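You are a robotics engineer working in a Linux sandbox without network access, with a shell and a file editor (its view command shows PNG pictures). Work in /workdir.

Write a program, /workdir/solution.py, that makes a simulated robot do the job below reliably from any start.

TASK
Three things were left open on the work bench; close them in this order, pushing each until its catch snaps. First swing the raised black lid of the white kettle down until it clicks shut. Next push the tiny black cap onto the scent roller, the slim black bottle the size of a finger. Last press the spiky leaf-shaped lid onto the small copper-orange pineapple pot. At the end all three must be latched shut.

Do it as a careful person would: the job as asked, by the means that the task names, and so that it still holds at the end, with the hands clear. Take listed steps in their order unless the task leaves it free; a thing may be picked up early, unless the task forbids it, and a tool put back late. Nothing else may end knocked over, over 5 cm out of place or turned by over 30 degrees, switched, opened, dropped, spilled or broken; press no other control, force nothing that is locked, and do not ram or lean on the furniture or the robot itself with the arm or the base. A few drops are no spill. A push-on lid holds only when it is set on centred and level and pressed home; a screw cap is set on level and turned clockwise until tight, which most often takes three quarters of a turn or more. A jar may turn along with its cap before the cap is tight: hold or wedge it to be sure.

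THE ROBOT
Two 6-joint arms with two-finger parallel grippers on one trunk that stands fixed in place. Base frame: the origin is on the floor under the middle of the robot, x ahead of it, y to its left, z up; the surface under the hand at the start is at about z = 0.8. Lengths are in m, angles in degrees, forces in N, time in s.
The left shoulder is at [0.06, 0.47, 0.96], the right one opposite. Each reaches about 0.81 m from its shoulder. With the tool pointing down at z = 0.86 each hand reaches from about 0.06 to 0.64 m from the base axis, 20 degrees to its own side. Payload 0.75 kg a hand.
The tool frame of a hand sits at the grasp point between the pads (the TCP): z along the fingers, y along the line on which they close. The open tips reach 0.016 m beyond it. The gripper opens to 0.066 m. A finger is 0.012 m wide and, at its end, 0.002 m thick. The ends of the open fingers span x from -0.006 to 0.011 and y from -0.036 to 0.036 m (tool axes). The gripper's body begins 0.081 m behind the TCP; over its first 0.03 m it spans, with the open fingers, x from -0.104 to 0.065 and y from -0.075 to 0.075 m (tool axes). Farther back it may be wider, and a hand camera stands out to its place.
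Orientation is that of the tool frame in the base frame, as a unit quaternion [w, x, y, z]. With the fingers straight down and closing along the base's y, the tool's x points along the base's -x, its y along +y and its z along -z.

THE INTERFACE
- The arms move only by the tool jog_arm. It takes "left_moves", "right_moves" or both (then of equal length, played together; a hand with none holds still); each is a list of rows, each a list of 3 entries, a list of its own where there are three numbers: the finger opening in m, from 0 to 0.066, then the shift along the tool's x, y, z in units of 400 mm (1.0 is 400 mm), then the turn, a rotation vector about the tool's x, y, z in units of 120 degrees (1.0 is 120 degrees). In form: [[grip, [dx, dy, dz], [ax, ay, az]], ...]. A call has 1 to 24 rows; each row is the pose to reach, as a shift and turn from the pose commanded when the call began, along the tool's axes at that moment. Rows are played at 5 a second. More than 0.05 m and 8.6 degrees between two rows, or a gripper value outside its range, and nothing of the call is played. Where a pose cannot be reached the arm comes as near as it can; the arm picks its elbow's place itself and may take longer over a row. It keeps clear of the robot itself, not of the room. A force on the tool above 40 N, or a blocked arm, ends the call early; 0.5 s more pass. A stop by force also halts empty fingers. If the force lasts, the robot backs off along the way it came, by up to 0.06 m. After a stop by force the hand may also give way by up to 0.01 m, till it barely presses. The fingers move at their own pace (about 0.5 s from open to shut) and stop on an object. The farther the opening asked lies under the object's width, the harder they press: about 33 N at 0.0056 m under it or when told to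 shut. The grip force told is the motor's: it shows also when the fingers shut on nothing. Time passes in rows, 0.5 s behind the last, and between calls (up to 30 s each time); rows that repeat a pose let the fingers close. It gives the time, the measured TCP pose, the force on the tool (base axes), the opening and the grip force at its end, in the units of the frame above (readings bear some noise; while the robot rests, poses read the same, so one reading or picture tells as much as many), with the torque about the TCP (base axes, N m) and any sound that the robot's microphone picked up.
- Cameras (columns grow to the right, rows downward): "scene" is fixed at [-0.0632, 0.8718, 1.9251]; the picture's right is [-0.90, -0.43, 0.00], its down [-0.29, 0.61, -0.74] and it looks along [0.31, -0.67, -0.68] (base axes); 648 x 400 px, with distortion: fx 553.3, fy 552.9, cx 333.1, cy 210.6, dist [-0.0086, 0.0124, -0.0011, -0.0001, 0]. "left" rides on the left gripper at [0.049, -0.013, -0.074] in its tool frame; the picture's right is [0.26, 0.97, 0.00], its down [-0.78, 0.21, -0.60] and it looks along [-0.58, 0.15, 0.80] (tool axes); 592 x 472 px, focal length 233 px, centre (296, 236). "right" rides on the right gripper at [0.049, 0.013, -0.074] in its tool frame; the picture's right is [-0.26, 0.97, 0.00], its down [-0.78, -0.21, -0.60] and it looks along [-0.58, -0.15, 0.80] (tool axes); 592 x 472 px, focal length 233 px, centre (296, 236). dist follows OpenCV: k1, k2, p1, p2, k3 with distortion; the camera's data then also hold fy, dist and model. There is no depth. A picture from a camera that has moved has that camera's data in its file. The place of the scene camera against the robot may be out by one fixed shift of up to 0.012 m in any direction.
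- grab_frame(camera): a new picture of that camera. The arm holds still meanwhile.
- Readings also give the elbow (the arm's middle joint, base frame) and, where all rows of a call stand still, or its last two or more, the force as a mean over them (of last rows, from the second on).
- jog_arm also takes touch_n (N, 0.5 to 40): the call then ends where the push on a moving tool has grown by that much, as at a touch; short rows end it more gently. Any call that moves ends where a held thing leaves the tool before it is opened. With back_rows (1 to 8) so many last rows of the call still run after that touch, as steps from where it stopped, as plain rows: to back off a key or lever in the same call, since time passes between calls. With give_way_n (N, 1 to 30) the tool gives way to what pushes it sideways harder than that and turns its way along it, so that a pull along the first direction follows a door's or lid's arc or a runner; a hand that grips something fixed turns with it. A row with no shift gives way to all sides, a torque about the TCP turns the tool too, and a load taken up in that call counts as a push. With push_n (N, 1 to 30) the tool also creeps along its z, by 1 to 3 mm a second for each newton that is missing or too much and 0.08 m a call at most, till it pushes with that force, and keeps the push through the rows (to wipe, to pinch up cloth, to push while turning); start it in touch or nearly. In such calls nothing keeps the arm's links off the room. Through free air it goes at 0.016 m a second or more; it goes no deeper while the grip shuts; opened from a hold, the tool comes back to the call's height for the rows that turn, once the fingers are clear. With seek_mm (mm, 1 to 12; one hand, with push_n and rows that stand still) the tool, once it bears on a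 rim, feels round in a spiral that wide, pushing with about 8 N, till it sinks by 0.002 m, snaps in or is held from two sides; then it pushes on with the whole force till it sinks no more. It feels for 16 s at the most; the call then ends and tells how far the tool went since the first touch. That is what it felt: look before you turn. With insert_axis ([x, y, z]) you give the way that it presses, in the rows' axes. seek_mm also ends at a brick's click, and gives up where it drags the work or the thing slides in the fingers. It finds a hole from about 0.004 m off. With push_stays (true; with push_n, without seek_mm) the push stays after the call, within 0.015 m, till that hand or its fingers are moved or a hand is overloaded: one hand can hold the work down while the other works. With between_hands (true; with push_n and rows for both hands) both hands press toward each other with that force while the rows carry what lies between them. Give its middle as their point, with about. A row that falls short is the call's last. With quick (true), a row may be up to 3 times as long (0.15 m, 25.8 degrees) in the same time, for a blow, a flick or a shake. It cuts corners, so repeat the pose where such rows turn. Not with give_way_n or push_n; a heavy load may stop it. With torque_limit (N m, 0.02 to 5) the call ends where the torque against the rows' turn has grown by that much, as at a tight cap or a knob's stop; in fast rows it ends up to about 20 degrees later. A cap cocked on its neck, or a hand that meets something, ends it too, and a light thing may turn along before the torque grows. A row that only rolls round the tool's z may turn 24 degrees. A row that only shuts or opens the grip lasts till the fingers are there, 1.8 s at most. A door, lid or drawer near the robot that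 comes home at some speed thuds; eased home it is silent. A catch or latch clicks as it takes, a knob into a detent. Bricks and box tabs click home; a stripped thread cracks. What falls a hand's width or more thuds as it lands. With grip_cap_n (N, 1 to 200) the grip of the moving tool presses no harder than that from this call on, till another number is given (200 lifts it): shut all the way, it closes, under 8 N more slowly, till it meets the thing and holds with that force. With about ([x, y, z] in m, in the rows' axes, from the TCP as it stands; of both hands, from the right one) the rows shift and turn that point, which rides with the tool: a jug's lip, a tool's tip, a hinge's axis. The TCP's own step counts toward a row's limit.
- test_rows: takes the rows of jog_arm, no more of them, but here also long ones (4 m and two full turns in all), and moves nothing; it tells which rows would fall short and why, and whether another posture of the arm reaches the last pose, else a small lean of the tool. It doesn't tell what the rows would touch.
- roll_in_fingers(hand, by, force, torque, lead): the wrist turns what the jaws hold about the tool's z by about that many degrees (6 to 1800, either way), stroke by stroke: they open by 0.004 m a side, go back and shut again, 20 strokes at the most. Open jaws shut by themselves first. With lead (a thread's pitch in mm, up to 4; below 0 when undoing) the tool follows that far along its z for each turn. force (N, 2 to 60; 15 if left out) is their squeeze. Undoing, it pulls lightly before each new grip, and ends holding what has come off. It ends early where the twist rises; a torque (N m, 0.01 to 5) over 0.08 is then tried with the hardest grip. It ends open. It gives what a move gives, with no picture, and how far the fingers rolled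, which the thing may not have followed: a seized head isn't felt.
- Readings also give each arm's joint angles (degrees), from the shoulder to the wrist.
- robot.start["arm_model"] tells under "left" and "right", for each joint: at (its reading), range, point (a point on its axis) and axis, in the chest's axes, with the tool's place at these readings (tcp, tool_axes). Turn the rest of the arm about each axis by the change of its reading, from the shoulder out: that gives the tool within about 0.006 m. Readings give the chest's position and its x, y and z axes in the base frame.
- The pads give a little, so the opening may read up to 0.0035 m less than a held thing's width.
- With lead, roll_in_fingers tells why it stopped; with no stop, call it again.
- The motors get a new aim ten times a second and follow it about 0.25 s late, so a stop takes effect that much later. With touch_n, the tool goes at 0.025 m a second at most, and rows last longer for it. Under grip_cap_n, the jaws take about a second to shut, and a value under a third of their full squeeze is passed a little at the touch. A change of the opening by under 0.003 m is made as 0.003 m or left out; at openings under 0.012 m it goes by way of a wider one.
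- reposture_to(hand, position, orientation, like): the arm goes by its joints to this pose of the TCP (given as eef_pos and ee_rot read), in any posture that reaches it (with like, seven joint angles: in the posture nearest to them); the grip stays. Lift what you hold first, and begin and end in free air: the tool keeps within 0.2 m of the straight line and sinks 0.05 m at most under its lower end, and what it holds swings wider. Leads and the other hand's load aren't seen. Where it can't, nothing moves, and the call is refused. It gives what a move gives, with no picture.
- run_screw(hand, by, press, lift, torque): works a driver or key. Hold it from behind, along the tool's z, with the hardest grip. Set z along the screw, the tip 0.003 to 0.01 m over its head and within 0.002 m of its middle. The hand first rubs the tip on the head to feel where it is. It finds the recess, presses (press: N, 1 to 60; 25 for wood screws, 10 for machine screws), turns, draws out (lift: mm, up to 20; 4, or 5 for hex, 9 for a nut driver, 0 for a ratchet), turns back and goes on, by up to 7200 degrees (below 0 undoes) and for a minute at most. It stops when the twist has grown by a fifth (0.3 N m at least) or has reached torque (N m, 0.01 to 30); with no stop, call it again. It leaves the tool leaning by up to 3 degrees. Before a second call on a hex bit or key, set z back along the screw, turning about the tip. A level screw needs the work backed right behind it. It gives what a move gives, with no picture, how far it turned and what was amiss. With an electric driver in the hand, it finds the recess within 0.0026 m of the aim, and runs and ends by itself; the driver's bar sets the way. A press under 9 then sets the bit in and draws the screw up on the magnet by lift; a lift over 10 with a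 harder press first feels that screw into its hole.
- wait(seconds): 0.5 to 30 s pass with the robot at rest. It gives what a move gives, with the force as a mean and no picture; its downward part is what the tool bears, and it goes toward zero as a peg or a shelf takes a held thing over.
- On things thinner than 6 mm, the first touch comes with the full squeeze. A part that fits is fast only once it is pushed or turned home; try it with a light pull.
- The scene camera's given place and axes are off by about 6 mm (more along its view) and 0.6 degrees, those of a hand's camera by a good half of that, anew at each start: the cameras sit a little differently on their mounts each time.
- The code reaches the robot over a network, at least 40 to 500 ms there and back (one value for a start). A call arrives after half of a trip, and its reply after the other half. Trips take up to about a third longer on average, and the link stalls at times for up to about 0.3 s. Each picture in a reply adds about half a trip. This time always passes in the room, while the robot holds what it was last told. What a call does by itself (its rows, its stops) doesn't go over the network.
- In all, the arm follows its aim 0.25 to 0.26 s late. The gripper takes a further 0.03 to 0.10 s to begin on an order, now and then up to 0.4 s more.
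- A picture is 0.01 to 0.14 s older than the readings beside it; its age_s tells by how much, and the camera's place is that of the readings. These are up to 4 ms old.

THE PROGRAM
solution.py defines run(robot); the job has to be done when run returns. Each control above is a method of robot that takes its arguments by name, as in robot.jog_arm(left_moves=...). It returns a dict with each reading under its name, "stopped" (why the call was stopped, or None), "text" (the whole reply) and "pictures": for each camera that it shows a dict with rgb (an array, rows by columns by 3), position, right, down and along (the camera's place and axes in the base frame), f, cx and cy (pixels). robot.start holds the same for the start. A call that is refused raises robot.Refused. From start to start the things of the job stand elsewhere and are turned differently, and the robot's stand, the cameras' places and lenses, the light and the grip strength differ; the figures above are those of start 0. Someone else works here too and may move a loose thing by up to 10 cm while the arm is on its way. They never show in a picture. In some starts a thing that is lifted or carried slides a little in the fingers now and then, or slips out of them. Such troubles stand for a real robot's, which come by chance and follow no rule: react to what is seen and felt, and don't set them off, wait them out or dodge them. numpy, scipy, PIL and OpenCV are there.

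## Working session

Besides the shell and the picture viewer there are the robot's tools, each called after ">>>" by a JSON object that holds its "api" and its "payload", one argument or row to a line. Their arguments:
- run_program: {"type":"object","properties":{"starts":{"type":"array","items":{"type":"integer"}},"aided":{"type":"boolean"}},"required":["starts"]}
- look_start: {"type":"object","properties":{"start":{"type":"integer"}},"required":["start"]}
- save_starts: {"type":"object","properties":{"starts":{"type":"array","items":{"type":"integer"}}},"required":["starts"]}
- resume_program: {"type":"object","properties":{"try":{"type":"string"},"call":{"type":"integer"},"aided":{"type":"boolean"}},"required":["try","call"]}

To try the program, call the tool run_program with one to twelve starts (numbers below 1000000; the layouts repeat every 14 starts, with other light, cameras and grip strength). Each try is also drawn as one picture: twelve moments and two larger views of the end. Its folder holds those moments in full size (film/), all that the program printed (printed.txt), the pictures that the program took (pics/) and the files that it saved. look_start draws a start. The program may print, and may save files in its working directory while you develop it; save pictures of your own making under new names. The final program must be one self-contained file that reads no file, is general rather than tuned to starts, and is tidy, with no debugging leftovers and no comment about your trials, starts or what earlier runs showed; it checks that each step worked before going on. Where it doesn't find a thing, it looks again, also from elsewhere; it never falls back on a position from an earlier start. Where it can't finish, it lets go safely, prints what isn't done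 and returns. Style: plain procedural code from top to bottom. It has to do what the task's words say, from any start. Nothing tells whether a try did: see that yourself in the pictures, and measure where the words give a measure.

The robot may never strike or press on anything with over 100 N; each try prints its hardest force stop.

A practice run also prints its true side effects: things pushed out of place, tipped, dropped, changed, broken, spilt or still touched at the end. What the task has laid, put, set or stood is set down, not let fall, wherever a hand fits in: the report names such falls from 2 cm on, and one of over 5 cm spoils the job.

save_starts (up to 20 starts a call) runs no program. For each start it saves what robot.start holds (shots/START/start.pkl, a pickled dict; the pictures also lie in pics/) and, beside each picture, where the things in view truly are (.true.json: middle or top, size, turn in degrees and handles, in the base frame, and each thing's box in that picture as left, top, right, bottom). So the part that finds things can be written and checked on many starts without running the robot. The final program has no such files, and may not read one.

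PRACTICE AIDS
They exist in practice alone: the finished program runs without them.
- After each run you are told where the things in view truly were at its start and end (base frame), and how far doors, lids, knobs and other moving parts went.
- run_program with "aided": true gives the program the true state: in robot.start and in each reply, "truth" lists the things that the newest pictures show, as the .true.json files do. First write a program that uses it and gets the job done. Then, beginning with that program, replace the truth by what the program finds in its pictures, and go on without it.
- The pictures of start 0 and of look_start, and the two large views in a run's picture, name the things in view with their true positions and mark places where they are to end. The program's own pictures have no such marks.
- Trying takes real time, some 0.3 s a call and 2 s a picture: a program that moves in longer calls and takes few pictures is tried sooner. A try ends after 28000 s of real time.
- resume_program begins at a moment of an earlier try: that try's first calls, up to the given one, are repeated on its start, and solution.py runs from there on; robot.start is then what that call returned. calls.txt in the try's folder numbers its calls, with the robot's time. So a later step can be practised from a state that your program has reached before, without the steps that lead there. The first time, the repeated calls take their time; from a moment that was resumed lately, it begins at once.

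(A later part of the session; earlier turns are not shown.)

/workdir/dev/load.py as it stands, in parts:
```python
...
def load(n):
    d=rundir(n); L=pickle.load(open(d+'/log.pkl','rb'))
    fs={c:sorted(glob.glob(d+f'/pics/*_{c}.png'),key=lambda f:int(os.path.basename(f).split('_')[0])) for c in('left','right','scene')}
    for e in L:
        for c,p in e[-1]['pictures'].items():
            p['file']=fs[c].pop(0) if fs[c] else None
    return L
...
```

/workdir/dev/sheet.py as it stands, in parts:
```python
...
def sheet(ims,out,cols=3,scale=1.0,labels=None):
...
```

```bash
cd /workdir; cat src/20_grain.py src/30_fit.py src/40_find.py
```

```text
# ---------------------------------------------------------------- locating a camera by the wood grain

def make_view(pic):
    """A picture with its camera, its colours against the bench's, and where bare wood shows."""
    R = squared_up(np.column_stack([pic['right'], pic['down'], pic['along']]))
    K = np.array([[pic['f'], 0, pic['cx'] - 0.5], [0, pic.get('fy', pic['f']), pic['cy'] - 0.5], [0, 0, 1.0]])
    rgb = np.asarray(pic['rgb'])[:, :, :3]
    lg = np.log(cv2.GaussianBlur(rgb.astype(np.float32), (0, 0), 0.8) + 8)
    tone = np.dstack([lg[..., 1], lg[..., 0] - lg[..., 1], lg[..., 1] - lg[..., 2]])
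    some = tone[::4, ::4].reshape(-1, 3)
    some = some[(some[:, 0] > 4.4) & (some[:, 1] > 0.04) & (some[:, 1] < 0.4) & (some[:, 2] > 0.15) & (some[:, 2] < 0.6)]
    tone -= np.median(some, axis=0) if len(some) > 50 else np.float32([5.2, 0.18, 0.3])
    wood = (tone[..., 0] > -0.6) & (abs(tone[..., 1]) < 0.13) & (tone[..., 2] > -0.14) & (tone[..., 2] < 0.35)
    wood = cv2.morphologyEx(wood.astype(np.uint8), cv2.MORPH_CLOSE, np.ones((5, 5), np.uint8))
    wood = cv2.erode(wood, np.ones((9, 9), np.uint8))
    black = (tone[..., 0] < -0.7) & (tone[..., 1] < 0.2)
    white = (tone[..., 0] > -0.6) & (abs(tone[..., 1] + 0.1) < 0.12) & (abs(tone[..., 2] + 0.29) < 0.16)
    c = np.array(pic['position'], float)
    return dict(rgb=rgb, tone=tone, grey=np.log(rgb.sum(axis=2, dtype=np.float32) + 20), wood=wood, black=black,
                white=white, copper=tone[..., 1] > 0.25, K=K, c=c, R=R, read_c=c.copy(), read_R=R)


def project(view, pts):
    q = (np.asarray(pts) - view['c']) @ view['R'] @ view['K'].T
    return q[..., :2] / np.maximum(q[..., 2:], 1e-4)


def rays(view, px):
    """Directions of pixels in the camera's own axes."""
    px = np.asarray(px, float)
    return np.concatenate([px, np.ones(px.shape[:-1] + (1,))], axis=-1) @ np.linalg.inv(view['K']).T


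def on_level(view, px, z=BENCH):
    d = rays(view, px) @ view['R'].T
    return view['c'] + d * ((z - view['c'][2]) / np.minimum(d[..., 2:], -1e-3))


def grain_map(view, corner, res, n):
    """The wood grain of a view as seen from straight above, and where it is valid."""
    G = np.array([[res, 0, corner[0] - view['c'][0]], [0, res, corner[1] - view['c'][1]], [0, 0, BENCH - view['c'][2]]])
    H = view['K'] @ view['R'].T @ G
    height = view['c'][2] - BENCH
    shrink = res * view['K'][0, 0] / height
    grey = cv2.GaussianBlur(view['grey'], (0, 0), 0.4 * shrink) if shrink > 1.5 else view['grey']
    img = cv2.warpPerspective(grey, H, (n, n), flags=cv2.INTER_LINEAR | cv2.WARP_INVERSE_MAP, borderMode=cv2.BORDER_REPLICATE)
    ok = cv2.warpPerspective(view['wood'], H, (n, n), flags=cv2.INTER_NEAREST | cv2.WARP_INVERSE_MAP).astype(np.float32)
    k = np.arange(n, dtype=np.float32)
    ok *= (k[None] * res + G[0, 2]) ** 2 + (k[:, None] * res + G[1, 2]) ** 2 < min(2.3 * height, 0.42) ** 2
    ok *= H[2, 0] * k[None] + H[2, 1] * k[:, None] + H[2, 2] > 0
    fine = cv2.GaussianBlur(img * ok, (0, 0), 1.1) / (cv2.GaussianBlur(ok, (0, 0), 1.1) + 1e-6)
    broad = cv2.GaussianBlur(img * ok, (0, 0), 3.5) / (cv2.GaussianBlur(ok, (0, 0), 3.5) + 1e-6)
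    return np.clip(fine - broad, -0.08, 0.08) * ok, ok


def match_grain(a, b, search, coarse=1.0):
    """Spots of the bench found in both views: rays in a, rays in b, and each spot's weight matrix."""
    ha, hb = a['c'][2] - BENCH, b['c'][2] - BENCH
    low = a if ha < hb else b
    res = coarse * 1.15 * max(ha, hb) / a['K'][0, 0]
    n = int(np.clip(3.6 * min(ha, hb, 0.22) / res, 100, 520))
    corner = low['c'][:2] + low['R'][:2, 2] * min(ha, hb, 0.16) * 0.9 - res * n / 2
    A, ok_a = grain_map(a, corner, res, n)
    B, ok_b = grain_map(b, corner, res, n)
    half = 14
    cover = cv2.blur(ok_a * ok_b, (2 * half + 1, 2 * half + 1))
    gx, gy = cv2.Sobel(A, -1, 1, 0) / 8, cv2.Sobel(A, -1, 0, 1) / 8
    stride = int(np.clip(np.sqrt((cover > 0.95).sum() / 160), 10, 30))
    at, to, weight = [], [], []
    for y in range(half + search, n - half - search, stride):
        for x in range(half + search, n - half - search, stride):
            if cover[y, x] < 0.95:
                continue
            box = np.s_[y - half:y + half + 1, x - half:x + half + 1]
            wide = B[y - half - search:y + half + search + 1, x - half - search:x + half + search + 1]
            _, score, _, (i, j) = cv2.minMaxLoc(cv2.matchTemplate(wide, A[box], cv2.TM_CCORR_NORMED))
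            if score < 0.65:
                continue
            tile = A[box].ravel()
            g = np.column_stack([gx[box].ravel(), gy[box].ravel()])
            G = g.T @ g + 1e-9 * np.eye(2)
            p = np.array([x + i - search, y + j - search], float)
            for _ in range(2):
                other = cv2.getRectSubPix(B, (2 * half + 1, 2 * half + 1), (float(p[0]), float(p[1]))).ravel()
                diff = tile - other * np.sqrt(tile @ tile / (other @ other + 1e-12))
                p += np.clip(np.linalg.solve(G, g.T @ diff), -1, 1)
            val, vec = np.linalg.eigh(G)
            sigma = np.sqrt(0.08 ** 2 + 25 * np.mean(diff ** 2) / np.maximum(val, 1e-9))
            at.append((x, y))
            to.append(p)
            weight.append(vec.T / sigma[:, None] / res * (ha + hb))
    if len(at) < 8:
        return None
    spots = [np.column_stack([corner + np.array(p) * res, np.full(len(p), BENCH)]) for p in (at, to)]
    return dict(a=a, b=b, ra=(spots[0] - a['c']) @ a['R'], rb=(spots[1] - b['c']) @ b['R'], W=np.array(weight))


def bench_hits(view, r):
    """Where rays meet the bench, and how that changes with the camera's shift and turn."""
    d = r @ view['R'].T
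    v = d * ((BENCH - view['c'][2]) / d[:, 2:])
    P = np.zeros((len(d), 2, 3))
    P[:, 0, 0] = P[:, 1, 1] = 1
    P[:, :, 2] = -d[:, :2] / d[:, 2:]
    return view['c'][:2] + v[:, :2], np.concatenate([P, np.cross(v[:, None], P)], axis=2)


def link_errors(link):
    a, b = link['a'], link['b']
    (pa, Ja), (pb, Jb) = bench_hits(a, link['ra']), bench_hits(b, link['rb'])
    height = a['c'][2] + b['c'][2] - 2 * BENCH
    W = link['W'] / height
    e = np.einsum('nij,nj->ni', W, pa - pb)
    Ja, Jb = W @ Ja, -W @ Jb
    Ja[:, :, 2] -= e / height
    Jb[:, :, 2] -= e / height
    return e, Ja, Jb


def expected_camera(arm, view):
    """The camera pose that the calibrated arm gives for a view, and its derivative by the arm's errors."""
    p, R, R0, J = true_tool(arm, view['q'], view['p_read'])
    lever = R @ (R0.T @ (view['read_c'] - view['p_read']) + arm['errors'][8:11])
    D = np.zeros((6, 14))
    D[:, :8] = np.vstack([J[:3] + np.cross(J[3:].T, lever).T, J[3:]])
    D[:3, 8:11] = D[3:, 11:] = R
    return p + lever, R @ turn(arm['errors'][11:]) @ R0.T @ view['read_R'], D


def adjust(arm, views, links, slack, scales, calibrate=False):
    """Move the views' cameras till the matched spots agree; with `calibrate`, fit the arm's errors too."""
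    slot = {id(view): 14 + 6 * i for i, view in enumerate(views)}
    stiff = np.repeat(1 / np.square(slack), 3)
    for scale in scales:
        H, g = np.zeros((14 + 6 * len(views),) * 2), np.zeros(14 + 6 * len(views))
        H[:14, :14] = np.diag(1 / ERROR_SPREAD ** 2)
        g[:14] = arm['errors'] / ERROR_SPREAD ** 2
        for view in views:
            c, R, D = expected_camera(arm, view)
            J = np.zeros((6, len(g)))
            J[:, :14], J[:, slot[id(view)]:slot[id(view)] + 6] = -D, np.eye(6)
            miss = np.r_[view['c'] - c, turn_of(view['R'] @ R.T)]
            H += J.T * stiff @ J
            g += J.T * stiff @ miss
        for link in links:
            e, Ja, Jb = link_errors(link)
            w = 1 / np.sqrt(1 + (e ** 2).sum(axis=1) / scale ** 2)
            link['good'] = int(((e ** 2).sum(axis=1) < 9).sum())
            parts = [(slot[id(view)], (J * w[:, None, None]).reshape(-1, 6))
                     for view, J in ((link['a'], Ja), (link['b'], Jb)) if id(view) in slot]
            for i, Ji in parts:
                g[i:i + 6] += Ji.T @ (e * w[:, None]).ravel()
                for j, Jj in parts:
                    H[i:i + 6, j:j + 6] += Ji.T @ Jj
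        first = 0 if calibrate else 14
        step = np.r_[np.zeros(first), -np.linalg.solve(H[first:, first:], g[first:])]
        arm['errors'] = arm['errors'] + step[:14]
        for view, move in zip(views, step[14:].reshape(-1, 6)):
            view['c'], view['R'] = view['c'] + move[:3], turn(move[3:]) @ view['R']


def likeness(a, b):
    """Small where two views show the same part of the bench at a like scale."""
    ha, hb = a['c'][2] - BENCH, b['c'][2] - BENCH
    apart = np.linalg.norm(a['c'][:2] + a['R'][:2, 2] * ha - b['c'][:2] - b['R'][:2, 2] * hb)
    return abs(np.log(ha / hb)) + apart / max(ha, hb)


def covered(view, points):
    """The pixels that the convex hull of the points covers."""
    mask = np.zeros(view['black'].shape, np.uint8)
    corners = np.round(np.clip(project(view, points), -1e4, 1e4) * 16).astype(np.int32)
    return cv2.fillConvexPoly(mask, cv2.convexHull(corners), 1, shift=4).view(bool)


def finger_corners(side, opening):
    return np.array([[(x, side * (opening / 2 + y), z) for x in (low, high) for y in (0, thick)]
                     for z, low, high, thick in FINGER])


def behind_fingers(arm, view):
    p, R = tool_pose(arm)
    corners = [p + finger_corners(side, arm['width']) @ R.T for side in (-1, 1)]
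    mask = np.any([covered(view, finger[k:k + 2].reshape(-1, 3)) for finger in corners for k in range(len(FINGER) - 1)], axis=0)
    return cv2.dilate(mask.astype(np.uint8), np.ones((7, 7), np.uint8)).astype(bool)


def look(arm, learn=False):
    """A picture of the hand's camera at its true pose; with `learn` it also refines the calibration."""
    view = make_view(arm['robot'].grab_frame(camera=arm['hand'])['pictures'][arm['hand']])
    arm['p_read'] = view['read_c'] - forward(arm, arm['q'])[1] @ arm['mount']
    view['q'], view['p_read'] = arm['q'], arm['p_read']
    view['c'], view['R'], _ = expected_camera(arm, view)
    view['hidden'] = behind_fingers(arm, view)
    if not learn:
        return view
    near = sorted(arm['views'], key=lambda other: likeness(view, other))
    links = []
    for search, coarse, count in ((9, 1.6, 2), (3, 1.0, 3)):
        links = [link for link in (match_grain(view, other, search, coarse) for other in near[:count]) if link]
        adjust(arm, [view], links, (0.006, 0.03), (30, 15, 8, 4, 2, 2))
    links = [link for link in links if link['good'] >= max(20, 0.25 * len(link['W']))]
    if links or not near:
        arm['views'].append(view)
        arm['links'] += links
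        adjust(arm, arm['views'], arm['links'], (0.0003, 0.0006), (8, 3, 2), calibrate=True)
    else:
        view['c'], view['R'], _ = expected_camera(arm, view)
    return view


# ---------------------------------------------------------------- fitting outlines

def ring(radius, z, n=36):
    angle = np.arange(n) * 2 * np.pi / n
    return np.column_stack([radius * np.cos(angle), radius * np.sin(angle), np.broadcast_to(z, n)])


def solid(profile):
    return np.vstack([ring(radius, z) for radius, z in profile])


def outline(view, p, R, points, convex):
    """Points along a part's outline, in the thing's own axes, with their pixels and outward normals."""
    px = project(view, p + points @ R.T)
    if convex:
        order = cv2.convexHull(px.astype(np.float32), returnPoints=False)[:, 0]
        points, px = points[order], px[order]
    if cv2.contourArea(px.astype(np.float32), oriented=True) < 0:
        points, px = points[::-1], px[::-1]
    side = np.roll(px, -1, axis=0) - px
    length = np.linalg.norm(side, axis=1) + 1e-9
    ends = np.cumsum(length)
    n = int(np.clip(ends[-1] / 1.5, 12, 200))
    way = (np.arange(n) + 0.5) * ends[-1] / n
    k = np.searchsorted(ends, way)
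    share = (1 - (ends[k] - way) / length[k])[:, None]
    normal = np.column_stack([side[k, 1], -side[k, 0]]) / length[k, None]
    return points[k] + share * (np.roll(points, -1, axis=0) - points)[k], px[k] + share * side[k], normal


def sample(image, px):
    px = px.astype(np.float32)
    return cv2.remap(image, px[..., 0], px[..., 1], cv2.INTER_LINEAR, borderMode=cv2.BORDER_REPLICATE)


def find_edges(view, px, normal, reach, kind):
    """How far along each normal an edge of that kind lies, and whether there is one."""
    steps = np.arange(-reach - 3, reach + 3.1, 0.5)
    lines = px[:, None] + normal[:, None] * steps[None, :, None]
    colour = sample(view['rgb'], lines).astype(np.float32)
    change = colour[:, 7:-3] + colour[:, 6:-4] - colour[:, 4:-6] - colour[:, 3:-7]
    tone = sample(view['tone'], lines)
    inner, outer = tone[:, 1:-9], tone[:, 9:-1]
    if kind == 'black':
        rise = change @ np.float32([0.4, 0.4, 0.2])
        fits = (inner[..., 0] < -0.5) & (outer[..., 0] > inner[..., 0] + 0.4)
    elif kind == 'hollow':
        rise = change @ np.float32([0.5, 0.5, 0.0])
        fits = (inner[..., 0] < -0.7) & (outer[..., 0] > inner[..., 0] + 0.3)
    elif kind == 'copper':
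        rise = np.linalg.norm(change, axis=2)
        fits = (inner[..., 1] > outer[..., 1] + 0.12) & (outer[..., 1] < 0.2) & (outer[..., 0] > -0.9)
    else:
        face = np.median(sample(view['tone'], (0.6 * px + 0.4 * px.mean(axis=0))[None])[0], axis=0)
        unlike = np.linalg.norm(tone - face, axis=2)
        rise = np.linalg.norm(change, axis=2)
        fits = (unlike[:, 1:-9] < 0.35) & (unlike[:, 9:-1] > unlike[:, 1:-9] + 0.1)
    rows = np.arange(len(px))
    k = np.argmax(np.where(fits, rise, -1)[:, 1:-1], axis=1) + 1
    before, peak, after = rise[rows, k - 1], rise[rows, k], rise[rows, k + 1]
    offset = steps[k + 5] + 0.25 * (before - after) / np.minimum(before - 2 * peak + after, -1e-3)
    h, w = view['rgb'].shape[:2]
    inside = (px[:, 0] > 3) & (px[:, 0] < w - 4) & (px[:, 1] > 3) & (px[:, 1] < h - 4)
    return offset, fits[rows, k] & (peak >= before) & (peak >= after) & (peak > 12) & inside


def shape_of(name):
    """A thing's outlines as (points, convex, kind of edge), with its foot at the origin."""
    if name in ('cap', 'roller'):
        return [(solid(PROFILE[name]), True, 'black')]
    if name == 'pot':
        return [(ring(0.0086, 0.0658), True, 'hollow'), (solid(PROFILE[name]), True, 'copper')]
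    return [(ring(np.tile([0.025, 0.0178], 8), 0.0458, 16), False, 'face'),
            (solid([(0.0135, 0.0065), (0.0135, 0.0075)]), True, 'copper')]


def fit_thing(views, thing, stiffness, pivot=0.0, reaches=(6, 4, 3, 2, 2)):
    """Fit a thing's pose to its outlines in the views.

    `stiffness` (6 x 6) holds it near its present pose, turning about the point `pivot` up its axis.
    The result's 'seen' gives, for each part, the share of the outline that lies on an edge.
    """
    R = thing['R']
    start = centre = thing['p'] + R[:, 2] * pivot
    parts = shape_of(thing['name'])
    for reach in reaches:
        H, g = stiffness.copy(), stiffness @ np.r_[start - centre, turn_of(thing['R'] @ R.T)]
        seen = np.zeros(len(parts))
        for view in views:
            for k, (points, convex, kind) in enumerate(parts):
                spots, px, normal = outline(view, centre - R[:, 2] * pivot, R, points, convex)
                offset, ok = find_edges(view, px, normal, reach, kind)
                arms = (spots - UP * pivot) @ R.T
                slope = np.column_stack([((project(view, centre + arms + d) - project(view, centre + arms - d)) * normal).sum(axis=1)
                                         for d in np.eye(3) * 1e-4]) / 2e-4
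                J = np.hstack([slope, np.cross(arms, slope)])
                weight = ok / (1 + (offset / (0.25 * reach)) ** 2) ** (1 if reach > 2 else 2)
                weight = weight * (0.1 if thing['name'] == 'pot' and kind == 'copper' else 1.0)
                H += J.T * weight @ J
                g += J.T * weight @ offset
                seen[k] += np.mean(ok & (np.abs(offset) < 1.0)) / len(views)
        step = np.linalg.solve(H, g)
        centre, R = centre + step[:3], turn(step[3:]) @ R
    return dict(thing, p=centre - R[:, 2] * pivot, R=R, seen=seen)


def fit_standing(views, thing, reaches=(8, 6, 4, 3, 2, 2)):
    """Fit a thing that stands upright on the bench."""
    stiffness = np.diag(1 / np.square([0.02, 0.02, 1e-5, 1e-4, 1e-4, 0.3 if thing['name'] == 'lid' else 1e-4]))
    spins = np.radians([0, 15, 30]) if thing['name'] == 'lid' else [0]
    fits = [fit_thing(views, dict(thing, R=turn(UP * spin) @ thing['R']), stiffness, 0.0, reaches) for spin in spins]
    return max(fits, key=lambda fit: fit['seen'][0])



# ---------------------------------------------------------------- finding things

def patch_labels(view, colour):
    """The patches of a colour, each with a number of its own."""
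    if colour + ' labels' not in view:
        mask = cv2.dilate(np.uint8(view[colour] & ~view['hidden']), cv2.getStructuringElement(cv2.MORPH_CROSS, (3, 3)))
        view[colour + ' labels'] = cv2.connectedComponentsWithStats(mask)[1:]
    return view[colour + ' labels']


def surface(thing):
    return thing['p'] + solid(PROFILE[thing['name']]) @ thing['R'].T


def overlap(view, thing):
    """How well a thing's silhouette agrees with the patch it lies on, and what share of it is in sight."""
    points = surface(thing)
    inside = covered(view, points) & ~view['hidden'] & ~view['white']
    if not inside.any():
        return 0.0, 0.0
    labels = patch_labels(view, COLOUR[thing['name']])[0]
    number = np.argmax(np.bincount(labels[inside], minlength=2)[1:]) + 1
    patch = covered(view, 3 * points - 2 * points.mean(axis=0)) & (labels == number) & ~view['white']
    share = np.count_nonzero(inside & patch) / np.count_nonzero(inside | patch)
    if thing['name'] == 'roller':
        ball = covered(view, thing['p'] + ring(0.003, HEIGHT['roller']) @ thing['R'].T)
        share *= 0.8 + 0.35 * np.count_nonzero(ball & view['white']) / max(np.count_nonzero(ball), 1)
    area = cv2.contourArea(cv2.convexHull(project(view, points).astype(np.float32)))
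    return share, min(np.count_nonzero(inside) / max(area, 1), 1)


def agreement(views, thing):
    share, in_sight = np.transpose([overlap(view, thing) for view in views])
    return share @ in_sight ** 2 / (np.sum(in_sight ** 2) + 0.1)


def patches(view, colour):
    """Middles of the patches of a colour that lie on bare wood."""
    labels, stats, middles = patch_labels(view, colour)
    found = []
    for (x, y, w, h, area), middle in zip(stats[1:], middles[1:]):
        around = np.s_[max(y - 14, 0):y + h + 14, max(x - 14, 0):x + w + 14]
        if area > 45 and view['wood'][around].sum() > 0.25 * (labels[around] == 0).sum():
            found.append(middle)
    return found


def placed_at(view, middle, name, R):
    """A thing with these axes resting on the bench, so that its silhouette has its middle at that pixel."""
    thing = dict(name=name, p=np.zeros(3), R=R)
    points = surface(thing)
    level = BENCH + points[:, 2].mean() - points[:, 2].min() + (PROFILE[name][0][1] if R[2, 2] > 0.9 else 0)
    thing['p'] = on_level(view, middle, level) - points.mean(axis=0)
    for _ in range(2):
        sums = cv2.moments(np.uint8(covered(view, surface(thing)) & ~view['hidden'] & ~view['white']), True)
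        if sums['m00']:
            drawn = np.array([sums['m10'], sums['m01']]) / sums['m00']
            thing['p'] = thing['p'] + on_level(view, middle, level) - on_level(view, drawn, level)
    return thing


def spot(views, name):
    """Where the views show a small thing standing on the bench, or None."""
    best = None
    alike = [other for other in COLOUR if COLOUR[other] == COLOUR[name]]
    for view in views:
        for middle in patches(view, COLOUR[name]):
            guesses = [placed_at(view, middle, other, np.eye(3)) for other in alike]
            if overlap(view, guesses[alike.index(name)])[0] < 0.55:
                continue
            guess = max((dict(guess, score=agreement(views, guess)) for guess in guesses), key=lambda g: g['score'])
            if guess['name'] == name and guess['score'] > (best['score'] if best else 0.58):
                best = guess
    return best


def spot_kettle_body(views):
    """The place where the views show most of a white body of the kettle's shape."""
    feet = np.mgrid[0.3:0.7:0.008, -0.15:0.75:0.008, BENCH:BENCH:1j].reshape(3, -1).T
    body = np.vstack([ring(radius, z, 12) for radius, z in PROFILE['kettle']])
    votes = count = 0
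    for view in views:
        px = np.clip(project(view, feet[:, None] + body), -9, 9999).astype(np.float32)
        worth = np.float32((2 * view['white'] + 1.2 * view['black'] - 1) * ~view['hidden'])
        votes = votes + cv2.remap(worth, px, None, cv2.INTER_LINEAR).sum(axis=1)
        count = count + cv2.remap(np.float32(~view['hidden']), px, None, cv2.INTER_LINEAR).sum(axis=1)
    score = votes / (count + 0.3 * len(body))
    return feet[np.argmax(score)]


def on_lid(kettle, points, angle):
    """Where points that ride on the kettle's lid lie when it stands open by `angle` degrees."""
    return kettle['p'] + (np.asarray(points) @ turn([0, -np.radians(angle), 0]).T + HINGE) @ kettle['R'].T


def kettle_misfit(state, views):
    """Pixels that speak against a kettle at x, y (mm), heading and lid angle (degrees), less those for it."""
    kettle = kettle_at(state)
    disc = np.minimum(solid([(0.0575, -0.0045), (0.0575, -0.0005), (0.03, 0.004)]) + [0.0625, 0, 0], 0.102)
    knob = solid([(0.01, 0.021), (0.01, 0.026)]) + [0.075, 0, 0]
    dark_parts = [on_lid(kettle, disc, state[3]), on_lid(kettle, knob, state[3]), kettle['p'] + ring(0.055, 0.195)]
    handle = kettle['p'] + HANDLE @ kettle['R'].T
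    wrong = count = 0
    for view in views:
        body = covered(view, kettle['p'] + solid(PROFILE['kettle']))
        width = int(0.02 * view['K'][0, 0] / np.linalg.norm(handle.mean(axis=0) - view['c'])) + 1
        line = np.int32(np.clip(project(view, handle), -1e3, 1e3) * 16)
        black = cv2.polylines(np.zeros(body.shape, np.uint8), [line], False, 1, width, shift=4).view(bool)
        if (view['c'] - kettle['p']) @ kettle['R'][:, 0] > -0.03:
            black &= ~body
        for part in dark_parts:
            black |= covered(view, part)
        for region, colour in ((black, 'black'), (body & ~black, 'white')):
            count += np.count_nonzero(region & ~view['hidden'])
            wrong += np.count_nonzero(region & ~view['hidden'] & ~view[colour])
    return 2 * wrong - count, count


def kettle_at(state):
    return dict(name='kettle', p=np.r_[state[:2] / 1000, BENCH], R=turn(UP * np.radians(state[2])), angle=state[3])


def fit_kettle(views, kettle):
    """The kettle's place, heading and lid angle fitted to the views, or None if they don't show it there."""
    state = np.r_[kettle['p'][:2] * 1000, np.degrees(turn_of(kettle['R'])[2]), kettle['angle']]
    for step in (15, 6, 3):
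        options = dict(initial_simplex=state + np.eye(5, 4) * step, maxfev=80)
        state = minimize(lambda state: kettle_misfit(state, views)[0], state, method='Nelder-Mead', options=options).x
    misfit, count = kettle_misfit(state, views)
    print('kettle', state.round(1), round(misfit / max(count, 1), 2), count)  # DEV
    return kettle_at(state) if misfit < -0.5 * count - 500 else None


def spot_kettle(views):
    foot = spot_kettle_body(views)
    states = [np.r_[foot[:2] * 1000, heading, angle] for heading in range(0, 360, 15) for angle in (2, 40, 80)]
    return fit_kettle(views, kettle_at(min(states, key=lambda state: kettle_misfit(state, views)[0])))
```

```bash
cd /workdir; cat src/50_plan.py src/60_look.py src/70_kettle.py
```

```text
# ---------------------------------------------------------------- choosing how to hold the hand

def finger_points(opening):
    sections = np.concatenate([finger_corners(side, opening) for side in (-1, 1)], axis=1)
    sections = np.concatenate([sections, (sections[:, [0, 1, 4, 5]] + sections[:, [2, 3, 6, 7]]) / 2], axis=1)
    return np.linspace(sections[:-1], sections[1:], 5).reshape(-1, 3)


def body_points():
    return np.vstack([np.mgrid[x0:x1:4j, -y:y:9j, z0:z1:4j].reshape(3, -1).T for x0, x1, y, z0, z1 in HAND])


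def posts(thing):
    """Upright cylinders (middle, radius, top) that enclose a thing."""
    if thing['name'] == 'kettle':
        return [((thing['p'] + thing['R'] @ [x, y, 0])[:2], radius, BENCH + top) for x, y, radius, top in KETTLE_POSTS]
    points = thing['p'] + solid(PROFILE[thing['name']] + [(0.0, HEIGHT[thing['name']])]) @ thing['R'].T
    middle = (points.min(axis=0) + points.max(axis=0))[:2] / 2
    return [(middle, np.linalg.norm(points[:, :2] - middle, axis=1).max(), points[:, 2].max())]


def obstacles(arm, *left_out):
    return [post for name, thing in arm['things'].items() if name not in left_out for post in posts(thing)]


def clearance(points, cylinders):
    return min([np.maximum(np.linalg.norm(points[:, :2] - middle, axis=1) - radius, points[:, 2] - top).min()
                for middle, radius, top in cylinders], default=1.0)


def seen_free(arm, points):
    """Which of the points some view shows against bare wood."""
    pixels = [np.clip(project(view, points[None]), -9, 9999).astype(np.float32) for view in arm['views']]
    return np.any([cv2.remap(view['wood'], px, None, cv2.INTER_NEAREST)[0] for view, px in zip(arm['views'], pixels)], axis=0)


def strain(arm, p, R):
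    """Large where the elbow is nearly stretched or the wrist is nearly straight or much twisted."""
    q = inverse(arm, p, R)
    if q is None:
        return np.inf
    return (max(68 - q[2], 0) / 8) ** 2 + (max(24 - q[4], 0) / 7) ** 2 + (q[3] / 35) ** 2 + (q[5] / 70) ** 2


def stance(arm, goal, lean, opening, cylinders):
    """The cost and the tool axes of the best heading for having the pads at a goal."""
    fingers, body = finger_points(opening), body_points()
    options = []
    for swing in range(-90, 91, 10):
        R = tool_axes(bearing(arm, goal) + np.radians(swing), lean)
        p = goal - R @ PADS
        cost = (strain(arm, p, R) + strain(arm, p + UP * 0.04, R)) / 2
        cost += (max(0.02 - clearance(p + np.vstack([fingers, body]) @ R.T, cylinders), 0) / 0.004) ** 2
        points = p + fingers @ R.T
        cost += 150 * np.mean((points[:, 2] < BENCH + 0.07) & ~seen_free(arm, points))
        options.append((cost + ((lean - 18) / 14) ** 2, R))
    return min(options, key=lambda option: option[0])


def roomy(name):
    """The opening with which the fingers go round a thing."""
    return min(GRIP_WIDTH[name] * 1.2 + 0.018, OPEN)


def seat_of(base):
    return base['p'] + UP * (HEIGHT[base['name']] - SEAT_DEPTH)


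def plan_grip(arm, top, base):
    """The lean that suits both picking up and setting on, and the tool axes for picking up."""
    lift = UP * GRIP_HEIGHT[top['name']]
    options = []
    for lean in (10, 14, 18, 22, 26, 30, 35, 40):
        picking, R = stance(arm, top['p'] + lift, lean, roomy(top['name']), obstacles(arm, top['name']))
        setting, _ = stance(arm, seat_of(base) + lift, lean, roomy(top['name']), obstacles(arm, top['name'], base['name']))
        options.append((picking + setting, lean, R))
    print('plan', [(o[1], round(o[0], 1)) for o in options])  # DEV
    return min(options, key=lambda option: option[0])[1:]


# ---------------------------------------------------------------- looking around

def rise(arm, z):
    """Go straight up to a height, if the tool is below it."""
    if arm['aim'][0][2] < z - 0.005:
        shift_by(arm, UP * (z - arm['aim'][0][2]), pace=0.015)


def travel(arm, p, R):
    """Go to a pose, by a way farther up and back if the straight one comes too near to a known thing."""
    p0, R0 = arm['aim']
    hand = np.vstack([finger_points(OPEN), body_points()])
    cylinders = obstacles(arm)
    shares = np.linspace(0, 1, 16)
    sweep = [p0 + (p - p0) * share + hand @ (turn(turn_of(R @ R0.T) * share) @ R0).T for share in shares]
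    needed = min(0.012, clearance(sweep[0], cylinders) - 0.002, clearance(sweep[-1], cylinders) - 0.002)
    away = UP - turn(UP * bearing(arm, (p0 + p) / 2))[:, 0]
    detour = next((d for d in (0, 0.03, 0.06, 0.1) if clearance(np.vstack(sweep) + away * d, cylinders) > needed), 0.14)
    if detour:
        print('detour', detour)  # DEV
        glide(arm, p0 + away * detour)
        glide(arm, p + away * detour, R)
    glide(arm, p, R, rest=1)


def survey(arm, stations):
    views = []
    for p, lean, swing in stations:
        pose = np.array(p), tool_axes(bearing(arm, p) + np.radians(swing), lean)
        if arm['command'] is None:
            reposture(arm, *pose)
        else:
            travel(arm, *pose)
        views.append(look(arm, learn=True))
    print('calibration', dg(arm['errors'][:8]), mm(arm['errors'][8:11]), len(arm['views']))  # DEV
    return views


def note_things(arm, views, names):
    """Note where the views show these things; gives the names of those found."""
    found = {name: spot(views, name) for name in names}
    print('spotted', {n: t and (mm(t['p'][:2], 0), round(t['score'], 2)) for n, t in found.items()})  # DEV
    arm['things'].update({name: thing for name, thing in found.items() if thing})
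    return [name for name, thing in found.items() if thing]


def hover(arm, p, height):
    """Look down on a place with the pads at a height above it, or from farther back where there is no room."""
    goal = np.r_[p[:2], BENCH + height]
    outward = turn(UP * bearing(arm, goal))[:, 0]
    goal = goal - outward * max((goal - arm['points'][0]) @ outward - 0.58, 0)
    for back in (0, 0.03, 0.06, 0.1, 0.15):
        place = goal + (UP - outward) * back
        cost, R = min((stance(arm, place, lean, OPEN, obstacles(arm)) for lean in (12, 20, 28, 36, 44)), key=lambda o: o[0])
        if cost < 12:
            travel(arm, place - R @ PADS, R)
            return look(arm, learn=True)
    raise RuntimeError('there is no room to look')


def confirm(arm, views, name, reaches=(8, 6, 4, 3, 2, 2)):
    """Fit a thing near its noted place; True, and the place is noted anew, if it stands there."""
    thing = fit_standing(views, arm['things'][name], reaches)
    print(' ', name, mm(thing['p'][:2]), 'moved', mm(thing['p'] - arm['things'][name]['p'])[:2], thing['seen'].round(2))  # DEV
    if thing['seen'][0] > 0.5:
        arm['things'][name] = thing
    return thing['seen'][0] > 0.5


def locate(arm, name):
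    """Measure from close by where a thing stands, searching the bench if it is not where it was seen."""
    for stations in (None, None, MORE_STATIONS['right'], STATIONS['right'][1:]):
        if stations and not note_things(arm, survey(arm, stations), [name]) or name not in arm['things']:
            continue
        for height in (0.16, 0.115):
            views = [hover(arm, arm['things'][name]['p'], height)]
            found = note_things(arm, views, [name])
        if found and confirm(arm, views, name):
            return arm['things'][name]
    raise RuntimeError(f'the {name} is not seen standing on the bench')


# ---------------------------------------------------------------- the kettle

def find_kettle(arm):
    for stations in (STATIONS['left'], MORE_STATIONS['left']):
        kettle = spot_kettle(survey(arm, stations)[-5:])
        if kettle:
            return kettle
    raise RuntimeError('the kettle is not seen')


def inspect_kettle(arm, kettle):
    """Look down on the kettle between the open fingers and fit it again."""
    top = kettle['p'] + UP * HINGE[2]
    raised = kettle['angle'] > 15
    R = tool_axes(bearing(arm, top), 12 if raised else 6)
    arm['grip'] = OPEN
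    glide(arm, top + R @ arm['mount'] * (2.2 if raised else 1.55), R, rest=1)
    kettle = fit_kettle([look(arm)], kettle)
    if kettle is None:
        raise RuntimeError('the kettle is not where it was')
    return kettle


def kettle_axes(arm, point):
    """Tool axes for touching the kettle's lid with the fingertips."""
    options = [tool_axes(bearing(arm, point), lean) for lean in (25, 32, 40, 50, 60)]
    return next((R for R in options if strain(arm, point + UP * 0.05 - R @ TIPS, R) < 1), options[-1])


def swing_lid(arm, kettle):
    """Bring the shut fingertips behind the raised lid and lead it down along its arc."""
    touch = [0.094, 0.022, 0.012]
    R = kettle_axes(arm, on_lid(kettle, touch, 30))
    arc = [on_lid(kettle, touch, angle) - R @ TIPS for angle in np.arange(kettle['angle'] + 22, 28, -2.5)]
    arm['grip'] = 0.0
    glide(arm, arc[0] + UP * 0.05, R)
    glide(arm, arc[0] - UP * 0.004, pace=0.012)
    arm['aim'] = (arc[-1], R)
    play(arm, [command_for(arm, p, R) for p in arc])
    shift_by(arm, UP * 0.04, pace=0.015)


def close_kettle(arm):
    kettle = inspect_kettle(arm, find_kettle(arm))
    if kettle['angle'] > 15:
        swing_lid(arm, kettle)
        kettle = inspect_kettle(arm, dict(kettle, angle=3.0))
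    if kettle['angle'] > 15:
        raise RuntimeError('the lid did not come down')
    front = on_lid(kettle, [0.092, 0.022, 0.014], 0)
    R = kettle_axes(arm, front)
    arm['grip'] = 0.0
    line_up(arm, TIPS, front, R, 0.02)
    lower(arm, TIPS, front)
    clicked = press(arm, 18)
    shift_by(arm, UP * 0.07, pace=0.015)
    arm['things']['kettle'] = after = inspect_kettle(arm, kettle)
    if after['angle'] > (15 if clicked else kettle['angle'] - 1.8):
        raise RuntimeError('the catch did not take')
```

```bash
cd /workdir; cat src/80_tops.py src/90_main.py; cat dev/e9.py
```

```text
# ---------------------------------------------------------------- the cap and the pineapple's lid

def in_hand(arm, thing):
    p, R = tool_pose(arm)
    return dict(thing, p=R.T @ (thing['p'] - p), R=R.T @ thing['R'])


def held_pose(arm):
    p, R = tool_pose(arm)
    return dict(arm['held'], p=p + R @ arm['held']['p'], R=R @ arm['held']['R'])


def check_grip(arm):
    name = arm['held']['name']
    if arm['width'] < 0.4 * GRIP_WIDTH[name]:
        arm['things'][name] = dict(name=name, p=np.r_[held_pose(arm)['p'][:2], BENCH], R=np.eye(3))
        arm['held'] = None
        raise RuntimeError(f'the {name} is not in the fingers')


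def refit_held(arm, view, spread):
    """Fit the held part anew; `spread` is how far it may have gone along the heading, across it and down."""
    check_grip(arm)
    across = tool_pose(arm)[1][:, 1]
    axes = np.kron(np.eye(2), np.column_stack([np.cross(across, UP), across, UP]))
    stiffness = axes @ np.diag(1 / np.square(spread)) @ axes.T
    fit = fit_thing([view], held_pose(arm), stiffness, GRIP_HEIGHT[arm['held']['name']], (10, 7, 5, 3, 2, 2))
    print('   held', mm(in_hand(arm, fit)['p']), 'change', mm((fit['p'] - held_pose(arm)['p']) @ axes[:3, :3]), 'tilt', dg(fit['R'][:, 2] @ axes[:3, :2]), fit['seen'].round(2), 'w', arm['width'], 'z', mm(fit['p'][2] - BENCH))  # DEV
    arm['held'] = in_hand(arm, fit)


def pick(arm, name, R):
    lift = UP * GRIP_HEIGHT[name]
    arm['grip'] = roomy(name)
    glide(arm, arm['things'][name]['p'] + UP * 0.105 - R @ PADS, R)
    line_up(arm, PADS, arm['things'][name]['p'] + lift, R, 0.03)
    if not confirm(arm, [look(arm, learn=True)], name):
        raise RuntimeError(f'the {name} is not where it was')
    lower(arm, PADS, arm['things'][name]['p'] + lift)
    if not confirm(arm, [look(arm)], name):
        raise RuntimeError(f'the {name} is not between the fingers')
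    set_grip(arm, 0.0)
    view = look(arm)
    arm['held'] = in_hand(arm, arm['things'].pop(name))
    refit_held(arm, view, [0.0005, 0.002, 0.00002, 0.02, 0.003, 0.3])


def set_on(arm, base, lean):
    """Carry the held part over its base and lower it onto its seat."""
    name = arm['held']['name']
    sliding = [0.0002, 0.00005, 0.002, 0.002, 0.01, 0.01]
    rise(arm, arm['aim'][0][2] + 0.1)
    refit_held(arm, look(arm), sliding)
    seat = seat_of(arm['things'][base])
    R = stance(arm, seat + UP * GRIP_HEIGHT[name], lean, roomy(name), obstacles(arm, base))[1]
    R = turn(np.cross(R @ arm['held']['R'][:, 2], UP)) @ R
    glide(arm, np.r_[seat[:2], BENCH + 0.098] - R @ arm['held']['p'], R)
    check_grip(arm)
    glide(arm, seat + UP * 0.026 - R @ arm['held']['p'], R, rest=1)
    view = look(arm)
    refit_held(arm, view, sliding)
    if not confirm(arm, [view], base):
        raise RuntimeError(f'the {base} is not where it was')
    seat = seat_of(arm['things'][base])
    lower(arm, arm['held']['p'], seat + UP * (SEAT_DEPTH + 0.003), 0.0005)
    refit_held(arm, look(arm), sliding)
    lower(arm, arm['held']['p'], seat + UP * (SEAT_DEPTH + 0.001), 0.0006)
    for _ in range(3):
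        above = held_pose(arm)['p'][2] - seat[2]
        if above > 0.0018:
            shift_by(arm, -UP * min(above - 0.001, 0.003))
        print('   in', mm(held_pose(arm)['p'] - seat), arm['force'])  # DEV
    look(arm)  # DEV


def let_go(arm):
    if arm['held']:
        set_grip(arm, roomy(arm['held']['name']))
        arm['held'] = None
    shift_by(arm, UP * 0.07, pace=0.012)
    arm['grip'] = OPEN


def sits_on(arm, top, base):
    seat = seat_of(arm['things'][base])
    views = [hover(arm, seat, height) for height in (0.14, 0.17)]
    stiffness = np.diag(1 / np.square([0.005, 0.005, 0.0003, 0.01, 0.01, 0.3]))
    fit = max((fit_thing(views, dict(name=top, p=seat, R=turn(UP * spin)), stiffness) for spin in (0, 0.26, 0.52)),
              key=lambda fit: fit['seen'][0])
    print('  sits', mm(fit['p'] - seat), fit['seen'].round(2))  # DEV
    if fit['seen'][0] > 0.4:
        arm['things'][top] = fit
    return fit['seen'][0] > 0.4


def put_on(arm, top, base):
    locate(arm, base)
    lean, R = plan_grip(arm, locate(arm, top), arm['things'][base])
    pick(arm, top, R)
    set_on(arm, base, lean)
    clicked = press(arm, 18)
    let_go(arm)
    if not sits_on(arm, top, base) or not clicked:
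        raise RuntimeError('the catch did not take')


# ---------------------------------------------------------------- the job

def run(robot):
    left, right = make_arm(robot, 'left'), make_arm(robot, 'right')
    try:
        close_kettle(left)
        glide(left, np.array([0.32, 0.45, 1.15]), tool_axes(0, 5))
        views = survey(right, STATIONS['right'])
        right['things']['kettle'] = fit_kettle(views[:5], left['things']['kettle']) or left['things']['kettle']
        note_things(right, views, COLOUR)
        put_on(right, 'cap', 'roller')
        put_on(right, 'lid', 'pot')
        glide(right, np.array([0.34, -0.3, 1.1]), tool_axes(0.5, 10))
        print('All three are latched.')
    except (RuntimeError, robot.Refused) as trouble:
        print('Not done:', trouble)
        look(right)
        if not right['held']:
            set_grip(right, OPEN); hover(right, right['aim'][0], 0.17); hover(right, right['aim'][0], 0.12)
def run(robot):
    arm = make_arm(robot, 'right'); T = robot.truth; rng = np.random.default_rng(int(robot.start['right_eef_pos'][0] * 1e4))
    note_things(arm, survey(arm, STATIONS['right'][:2] + STATIONS['right'][4:]), COLOUR)
    for top, base, tn, bn in (('cap', 'roller', 'roller cap', 'scent roller'), ('lid', 'pot', 'pineapple lid', 'pineapple pot')):
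        locate(arm, base); lean, R = plan_grip(arm, locate(arm, top), arm['things'][base]); pick(arm, top, R)
        sliding = [0.0002, 0.00005, 0.002, 0.002, 0.01, 0.01]
        rise(arm, arm['aim'][0][2] + 0.1); refit_held(arm, look(arm), sliding)
        for off in ((0, 0), (0.7, 0), (-0.7, 0), (0, 0.7), (0, -0.7), (1.2, 0), (-1.2, 0), (0, 1.2), (0, -1.2), (-1.7, 0)):
            off = np.array(off) * (1 if top == 'cap' else 1.4)
            for again in range(3):
                seat = seat_of(arm['things'][base]); R = tool_axes(bearing(arm, seat), lean)
                R = turn(np.cross(R @ arm['held']['R'][:, 2], UP)) @ R; b = turn(UP * bearing(arm, seat))
                line_up(arm, arm['held']['p'], seat + UP * SEAT_DEPTH, R, 0.02)
                v = look(arm); refit_held(arm, v, sliding)
                if confirm(arm, [v], base): break
                rise(arm, 0.99); note_things(arm, [look(arm)], [base])
            seat = seat_of(arm['things'][base])
            lower(arm, arm['held']['p'], seat + UP * (SEAT_DEPTH + 0.0005) + b @ np.r_[off, 0] / 1000)
            s = f'XX {top} {off} start {mm((held_pose(arm)["p"] - seat) @ b)}'
            for k in range(2):
                shift_by(arm, -UP * 0.002); s += f' {mm((held_pose(arm)["p"] - seat) @ b)} tilt {T[bn]["tilt"]} f {arm["force"][2]}'
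            print(s)
            shift_by(arm, UP * 0.035 + b[:, 0] * 0.002, 0.012)
        glide(arm, arm['aim'][0] + UP * 0.02); glide(arm, arm['aim'][0] - b[:, 0] * 0.07 - b[:, 1] * 0.03); glide(arm, arm['aim'][0] - UP * 0.05); set_grip(arm, OPEN); arm['held'] = None; p = arm['aim'][0]; rise(arm, 0.95)
        for h in (0.16, 0.1): hover(arm, np.array(T[tn]['centre']), h)
```

```bash
cd /workdir; cat dev/rp.py; python - <<'E'
import pickle
L=pickle.load(open('runs/014_start5/log.pkl','rb'))
print(len(L)); e=L[40][2]; print({k:v for k,v in e.items() if k not in('truth','arm_model','pictures')})
print([ (t['name']) for t in L[0][2]['truth']])
print(L[0][2]['truth'])
E
grep -h '!!' runs/01[234]*/dev.txt | cut -c1-200 | awk '{$2="";$3="";print}' | sort | uniq -c
```

```text
import sys,glob,types,time; sys.path.insert(0,'/workdir/dev')
from load import load,rgb,sheet,plot,rundir,pickle
for f in sorted(glob.glob('/workdir/src/*.py')): exec(compile(open(f).read(),f,'exec'))
cv2.setNumThreads(1)
def replay(n,hand='right',learn=lambda i,k:True,upto=10**9):
    L=load(n); rb=types.SimpleNamespace(start=L[0][2]); arm=make_arm(rb,hand); V=[]
    for i,(name,kw,r) in enumerate(L[:upto]):
        if 't' in r: take_reply(arm,r)
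        if name=='grab_frame' and hand in r['pictures']:
            p=r['pictures'][hand]; rb.grab_frame=lambda camera:{'pictures':{hand:dict(p,rgb=rgb(p))},'text':''}
            v=look(arm,learn(i,len(V))); v['i']=i; v['truth']={t['name']:t for t in r.get('truth',[])}; v['width']=arm['width']; v['force']=arm['force']; V.append(v)
    return arm,V
def crop(v,centre,half=50,zoom=4,marks=()):
    x,y=np.round(centre).astype(int); im=cv2.copyMakeBorder(v['rgb'][:,:,::-1],300,300,300,300,0)
    x=int(np.clip(x,-100,700));y=int(np.clip(y,-100,570))
    im=cv2.resize(im[y+300-half:y+300+half,x+300-half:x+300+half],None,fx=zoom,fy=zoom,interpolation=cv2.INTER_CUBIC)
    for P,col in marks:
        for p in np.reshape(P,(-1,2)): cv2.circle(im,tuple(np.clip(np.round((p-[x-half,y-half]+0.5)*zoom-0.5),-9999,9999).astype(int).tolist()),1,col,-1)
    return im[::-1,::-1].copy()
def mm(v,d=1): return np.round(np.asarray(v)*1000,d)
def dg(v): return np.round(np.degrees(v),1)
np.set_printoptions(legacy='1.25')
296
{'stopped': None, 'text': "t: 39.9\nleft_eef_pos: [0.3003, 0.47, 1.1579]\nleft_ee_rot: [-0.003, 0.001, 1.0, -0.002]\nleft_ft_force: [0.8, -0.2, -0.3]\nleft_torque: [0.01, -0.01, 0.04]\nleft_gripper_width: 0.0659\nleft_gripper_force: 0.1\nleft_joint angles: [-0.2, -19.3, 0.0, 90.9, 0.2, 108.9, -0.2]\nleft_elbow: [0.017, 0.4701, 1.2631]\nright_eef_pos: [0.3456, -0.0648, 0.8703]\nright_ee_rot: [0.153, -0.451, 0.877, 0.063]\nright_ft_force: [2.2, 2.0, 6.4]\nright_torque: [-0.28, 0.25, -0.01]\nright_gripper_width: 0.0125\nright_gripper_force: 32.9\nright_joint angles: [55.6, 23.2, 0.0, 97.4, -3.0, 40.5, 3.2]\nright_elbow: [0.158, -0.327, 1.2121]\nright joints allow a turn about the tool's z of: [170.0, -180.0]\nchest position: [-0.0001, 0.0001, 0.9599]\nchest axes: [[1.0, 0.0, 0.0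], [0.0, 1.0, 0.0], [0.0, 0.0, 1.0]]", 't': 39.9, 'left_eef_pos': [0.3003, 0.47, 1.1579], 'left_ee_rot': [-0.003, 0.001, 1.0, -0.002], 'left_ft_force': [0.8, -0.2, -0.3], 'left_torque': [0.01, -0.01, 0.04], 'left_gripper_width': 0.0659, 'left_gripper_force': 0.1, 'left_joint angles': [-0.2, -19.3, 0.0, 90.9, 0.2, 108.9, -0.2], 'left_elbow': [0.017, 0.4701, 1.2631], 'right_eef_pos': [0.3456, -0.0648, 0.8703], 'right_ee_rot': [0.153, -0.451, 0.877, 0.063], 'right_ft_force': [2.2, 2.0, 6.4], 'right_torque': [-0.28, 0.25, -0.01], 'right_gripper_width': 0.0125, 'right_gripper_force': 32.9, 'right_joint angles': [55.6, 23.2, 0.0, 97.4, -3.0, 40.5, 3.2], 'right_elbow': [0.158, -0.327, 1.2121], "right joints allow a turn about the tool's z of": [170.0, -180.0], 'chest position': [-0.0001, 0.0001, 0.9599], 'chest axes': [[1.0, 0.0, 0.0], [0.0, 1.0, 0.0], [0.0, 0.0, 1.0]]}
['kettle lid', 'scent roller', 'pineapple pot', 'roller cap', 'pineapple lid', 'kettle switch']
[{'name': 'kettle lid', 'centre': [0.397, 0.129, 1.056], 'handles': [[0.376, 0.13, 1.076]], 'moves': 'turns', 'axis': [0.0, -1.0, 0.0], 'pivot': [0.388, 0.13, 0.999], 'now': 81.9, 'shut_open': [0.0, 82.0]}, {'name': 'scent roller', 'centre': [0.346, -0.065, 0.824], 'size': [0.014, 0.014, 0.048], 'yaw': -116.0, 'tilt': 0, 'foot_top_z': [0.8, 0.848]}, {'name': 'pineapple pot', 'centre': [0.544, -0.363, 0.833], 'size': [0.045, 0.043, 0.066], 'yaw': 29.0, 'tilt': 0, 'foot_top_z': [0.8, 0.866]}, {'name': 'roller cap', 'centre': [0.4, -0.17, 0.81], 'size': [0.014, 0.014, 0.021], 'yaw': 0.0, 'tilt': 0, 'foot_top_z': [0.8, 0.821]}, {'name': 'pineapple lid', 'centre': [0.47, -0.39, 0.823], 'size': [0.044, 0.044, 0.046], 'yaw': 0.0, 'tilt': 0, 'foot_top_z': [0.8, 0.846]}, {'name': 'kettle switch', 'centre': [0.395, 0.227, 0.822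], 'handles': [[0.392, 0.231, 0.826]], 'moves': 'turns', 'axis': [-0.87, -0.5, 0.0], 'pivot': [0.414, 0.193, 0.822], 'now': -0.0, 'shut_open': [0.0, 14.0]}]
      4 !!   {'heard': 'click'}
      4 !!   {'heard': 'snap'}
      1 !!   {'heard': 'thud'}
```

```bash
cd /workdir; python - <<'E'
import json,glob
for s in range(14):
    T={}
    for f in glob.glob(f'shots/{s}/pics/*.true.json'):
        d=json.load(open(f))
        for t in (d if isinstance(d,list) else d.get('things',d)):
            T[t['name']]=t
    print(s,[(n,[round(x,2) for x in (t.get('centre') or t.get('top'))[:2]], round(t['size'][2],3) if 'size' in t else None) for n,t in T.items()])
E
```

```text
0 [('kettle lid', [0.4, 0.13], None), ('scent roller', [0.46, -0.13], 0.048), ('pineapple pot', [0.56, -0.2], 0.066), ('roller cap', [0.4, -0.17], 0.021), ('pineapple lid', [0.47, -0.39], 0.046), ('kettle switch', [0.4, 0.23], None)]
1 [('kettle lid', [0.4, 0.13], None), ('scent roller', [0.43, -0.2], 0.048), ('pineapple pot', [0.59, -0.34], 0.066), ('roller cap', [0.4, -0.17], 0.021), ('kettle switch', [0.4, 0.23], None), ('pineapple lid', [0.47, -0.39], 0.046)]
2 [('kettle lid', [0.4, 0.13], None), ('scent roller', [0.34, -0.11], 0.048), ('pineapple pot', [0.56, -0.35], 0.066), ('roller cap', [0.4, -0.17], 0.021), ('pineapple lid', [0.47, -0.39], 0.046), ('kettle switch', [0.4, 0.23], None)]
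3 [('kettle lid', [0.4, 0.13], None), ('scent roller', [0.46, -0.24], 0.048), ('pineapple pot', [0.56, -0.34], 0.066), ('roller cap', [0.4, -0.17], 0.021), ('kettle switch', [0.4, 0.23], None)]
4 [('kettle lid', [0.4, 0.13], None), ('scent roller', [0.38, -0.14], 0.048), ('pineapple pot', [0.55, -0.31], 0.066), ('roller cap', [0.4, -0.17], 0.021), ('pineapple lid', [0.47, -0.39], 0.046), ('kettle switch', [0.4, 0.23], None), ('add key', [0.53, -0.51], None)]
5 [('kettle lid', [0.4, 0.13], None), ('scent roller', [0.35, -0.07], 0.048), ('pineapple pot', [0.54, -0.36], 0.066), ('roller cap', [0.4, -0.17], 0.021), ('pineapple lid', [0.47, -0.39], 0.046), ('kettle switch', [0.4, 0.23], None)]
6 [('kettle lid', [0.4, 0.13], None), ('scent roller', [0.4, -0.09], 0.048), ('pineapple pot', [0.54, -0.27], 0.066), ('roller cap', [0.4, -0.17], 0.021), ('kettle switch', [0.4, 0.23], None)]
7 [('kettle lid', [0.4, 0.08], None), ('scent roller', [0.45, -0.28], 0.048), ('pineapple pot', [0.51, -0.29], 0.066), ('roller cap', [0.4, -0.22], 0.021), ('pineapple lid', [0.47, -0.44], 0.046)]
8 [('kettle lid', [0.4, 0.08], None), ('scent roller', [0.48, -0.18], 0.048), ('pineapple pot', [0.51, -0.34], 0.066), ('roller cap', [0.4, -0.22], 0.021)]
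9 [('kettle lid', [0.4, 0.13], None), ('scent roller', [0.48, 0.02], 0.048), ('pineapple pot', [0.55, -0.22], 0.066), ('roller cap', [0.4, -0.17], 0.021), ('pineapple lid', [0.47, -0.39], 0.046), ('kettle switch', [0.4, 0.23], None)]
10 [('kettle lid', [0.4, 0.13], None), ('scent roller', [0.41, -0.14], 0.048), ('pineapple pot', [0.6, -0.21], 0.066), ('roller cap', [0.4, -0.17], 0.021), ('pineapple lid', [0.47, -0.39], 0.046), ('kettle switch', [0.4, 0.23], None)]
11 [('kettle lid', [0.4, 0.13], None), ('scent roller', [0.34, -0.1], 0.048), ('pineapple pot', [0.48, -0.23], 0.066), ('roller cap', [0.4, -0.17], 0.021), ('kettle switch', [0.4, 0.23], None), ('pineapple lid', [0.47, -0.39], 0.046)]
12 [('kettle lid', [0.4, 0.13], None), ('scent roller', [0.37, -0.14], 0.048), ('pineapple pot', [0.62, -0.36], 0.066), ('roller cap', [0.4, -0.17], 0.021), ('kettle switch', [0.4, 0.23], None), ('pineapple lid', [0.47, -0.39], 0.046)]
13 [('kettle lid', [0.4, 0.13], None), ('scent roller', [0.37, -0.11], 0.048), ('pineapple pot', [0.6, -0.22], 0.066), ('roller cap', [0.4, -0.17], 0.021), ('kettle switch', [0.4, 0.23], None), ('pineapple lid', [0.47, -0.39], 0.046)]
```

```bash
cd /workdir/dev; export OMP_NUM_THREADS=1; python - <<'E'
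from rp import *
ims=[cv2.imread(f'../shots/{s}/pics/000_scene.png')[40:340,130:600] for s in (0,3,4,7,9,12)]
sheet(ims,'../v/a.png',3,1)
E
```

```text
(no output)
```

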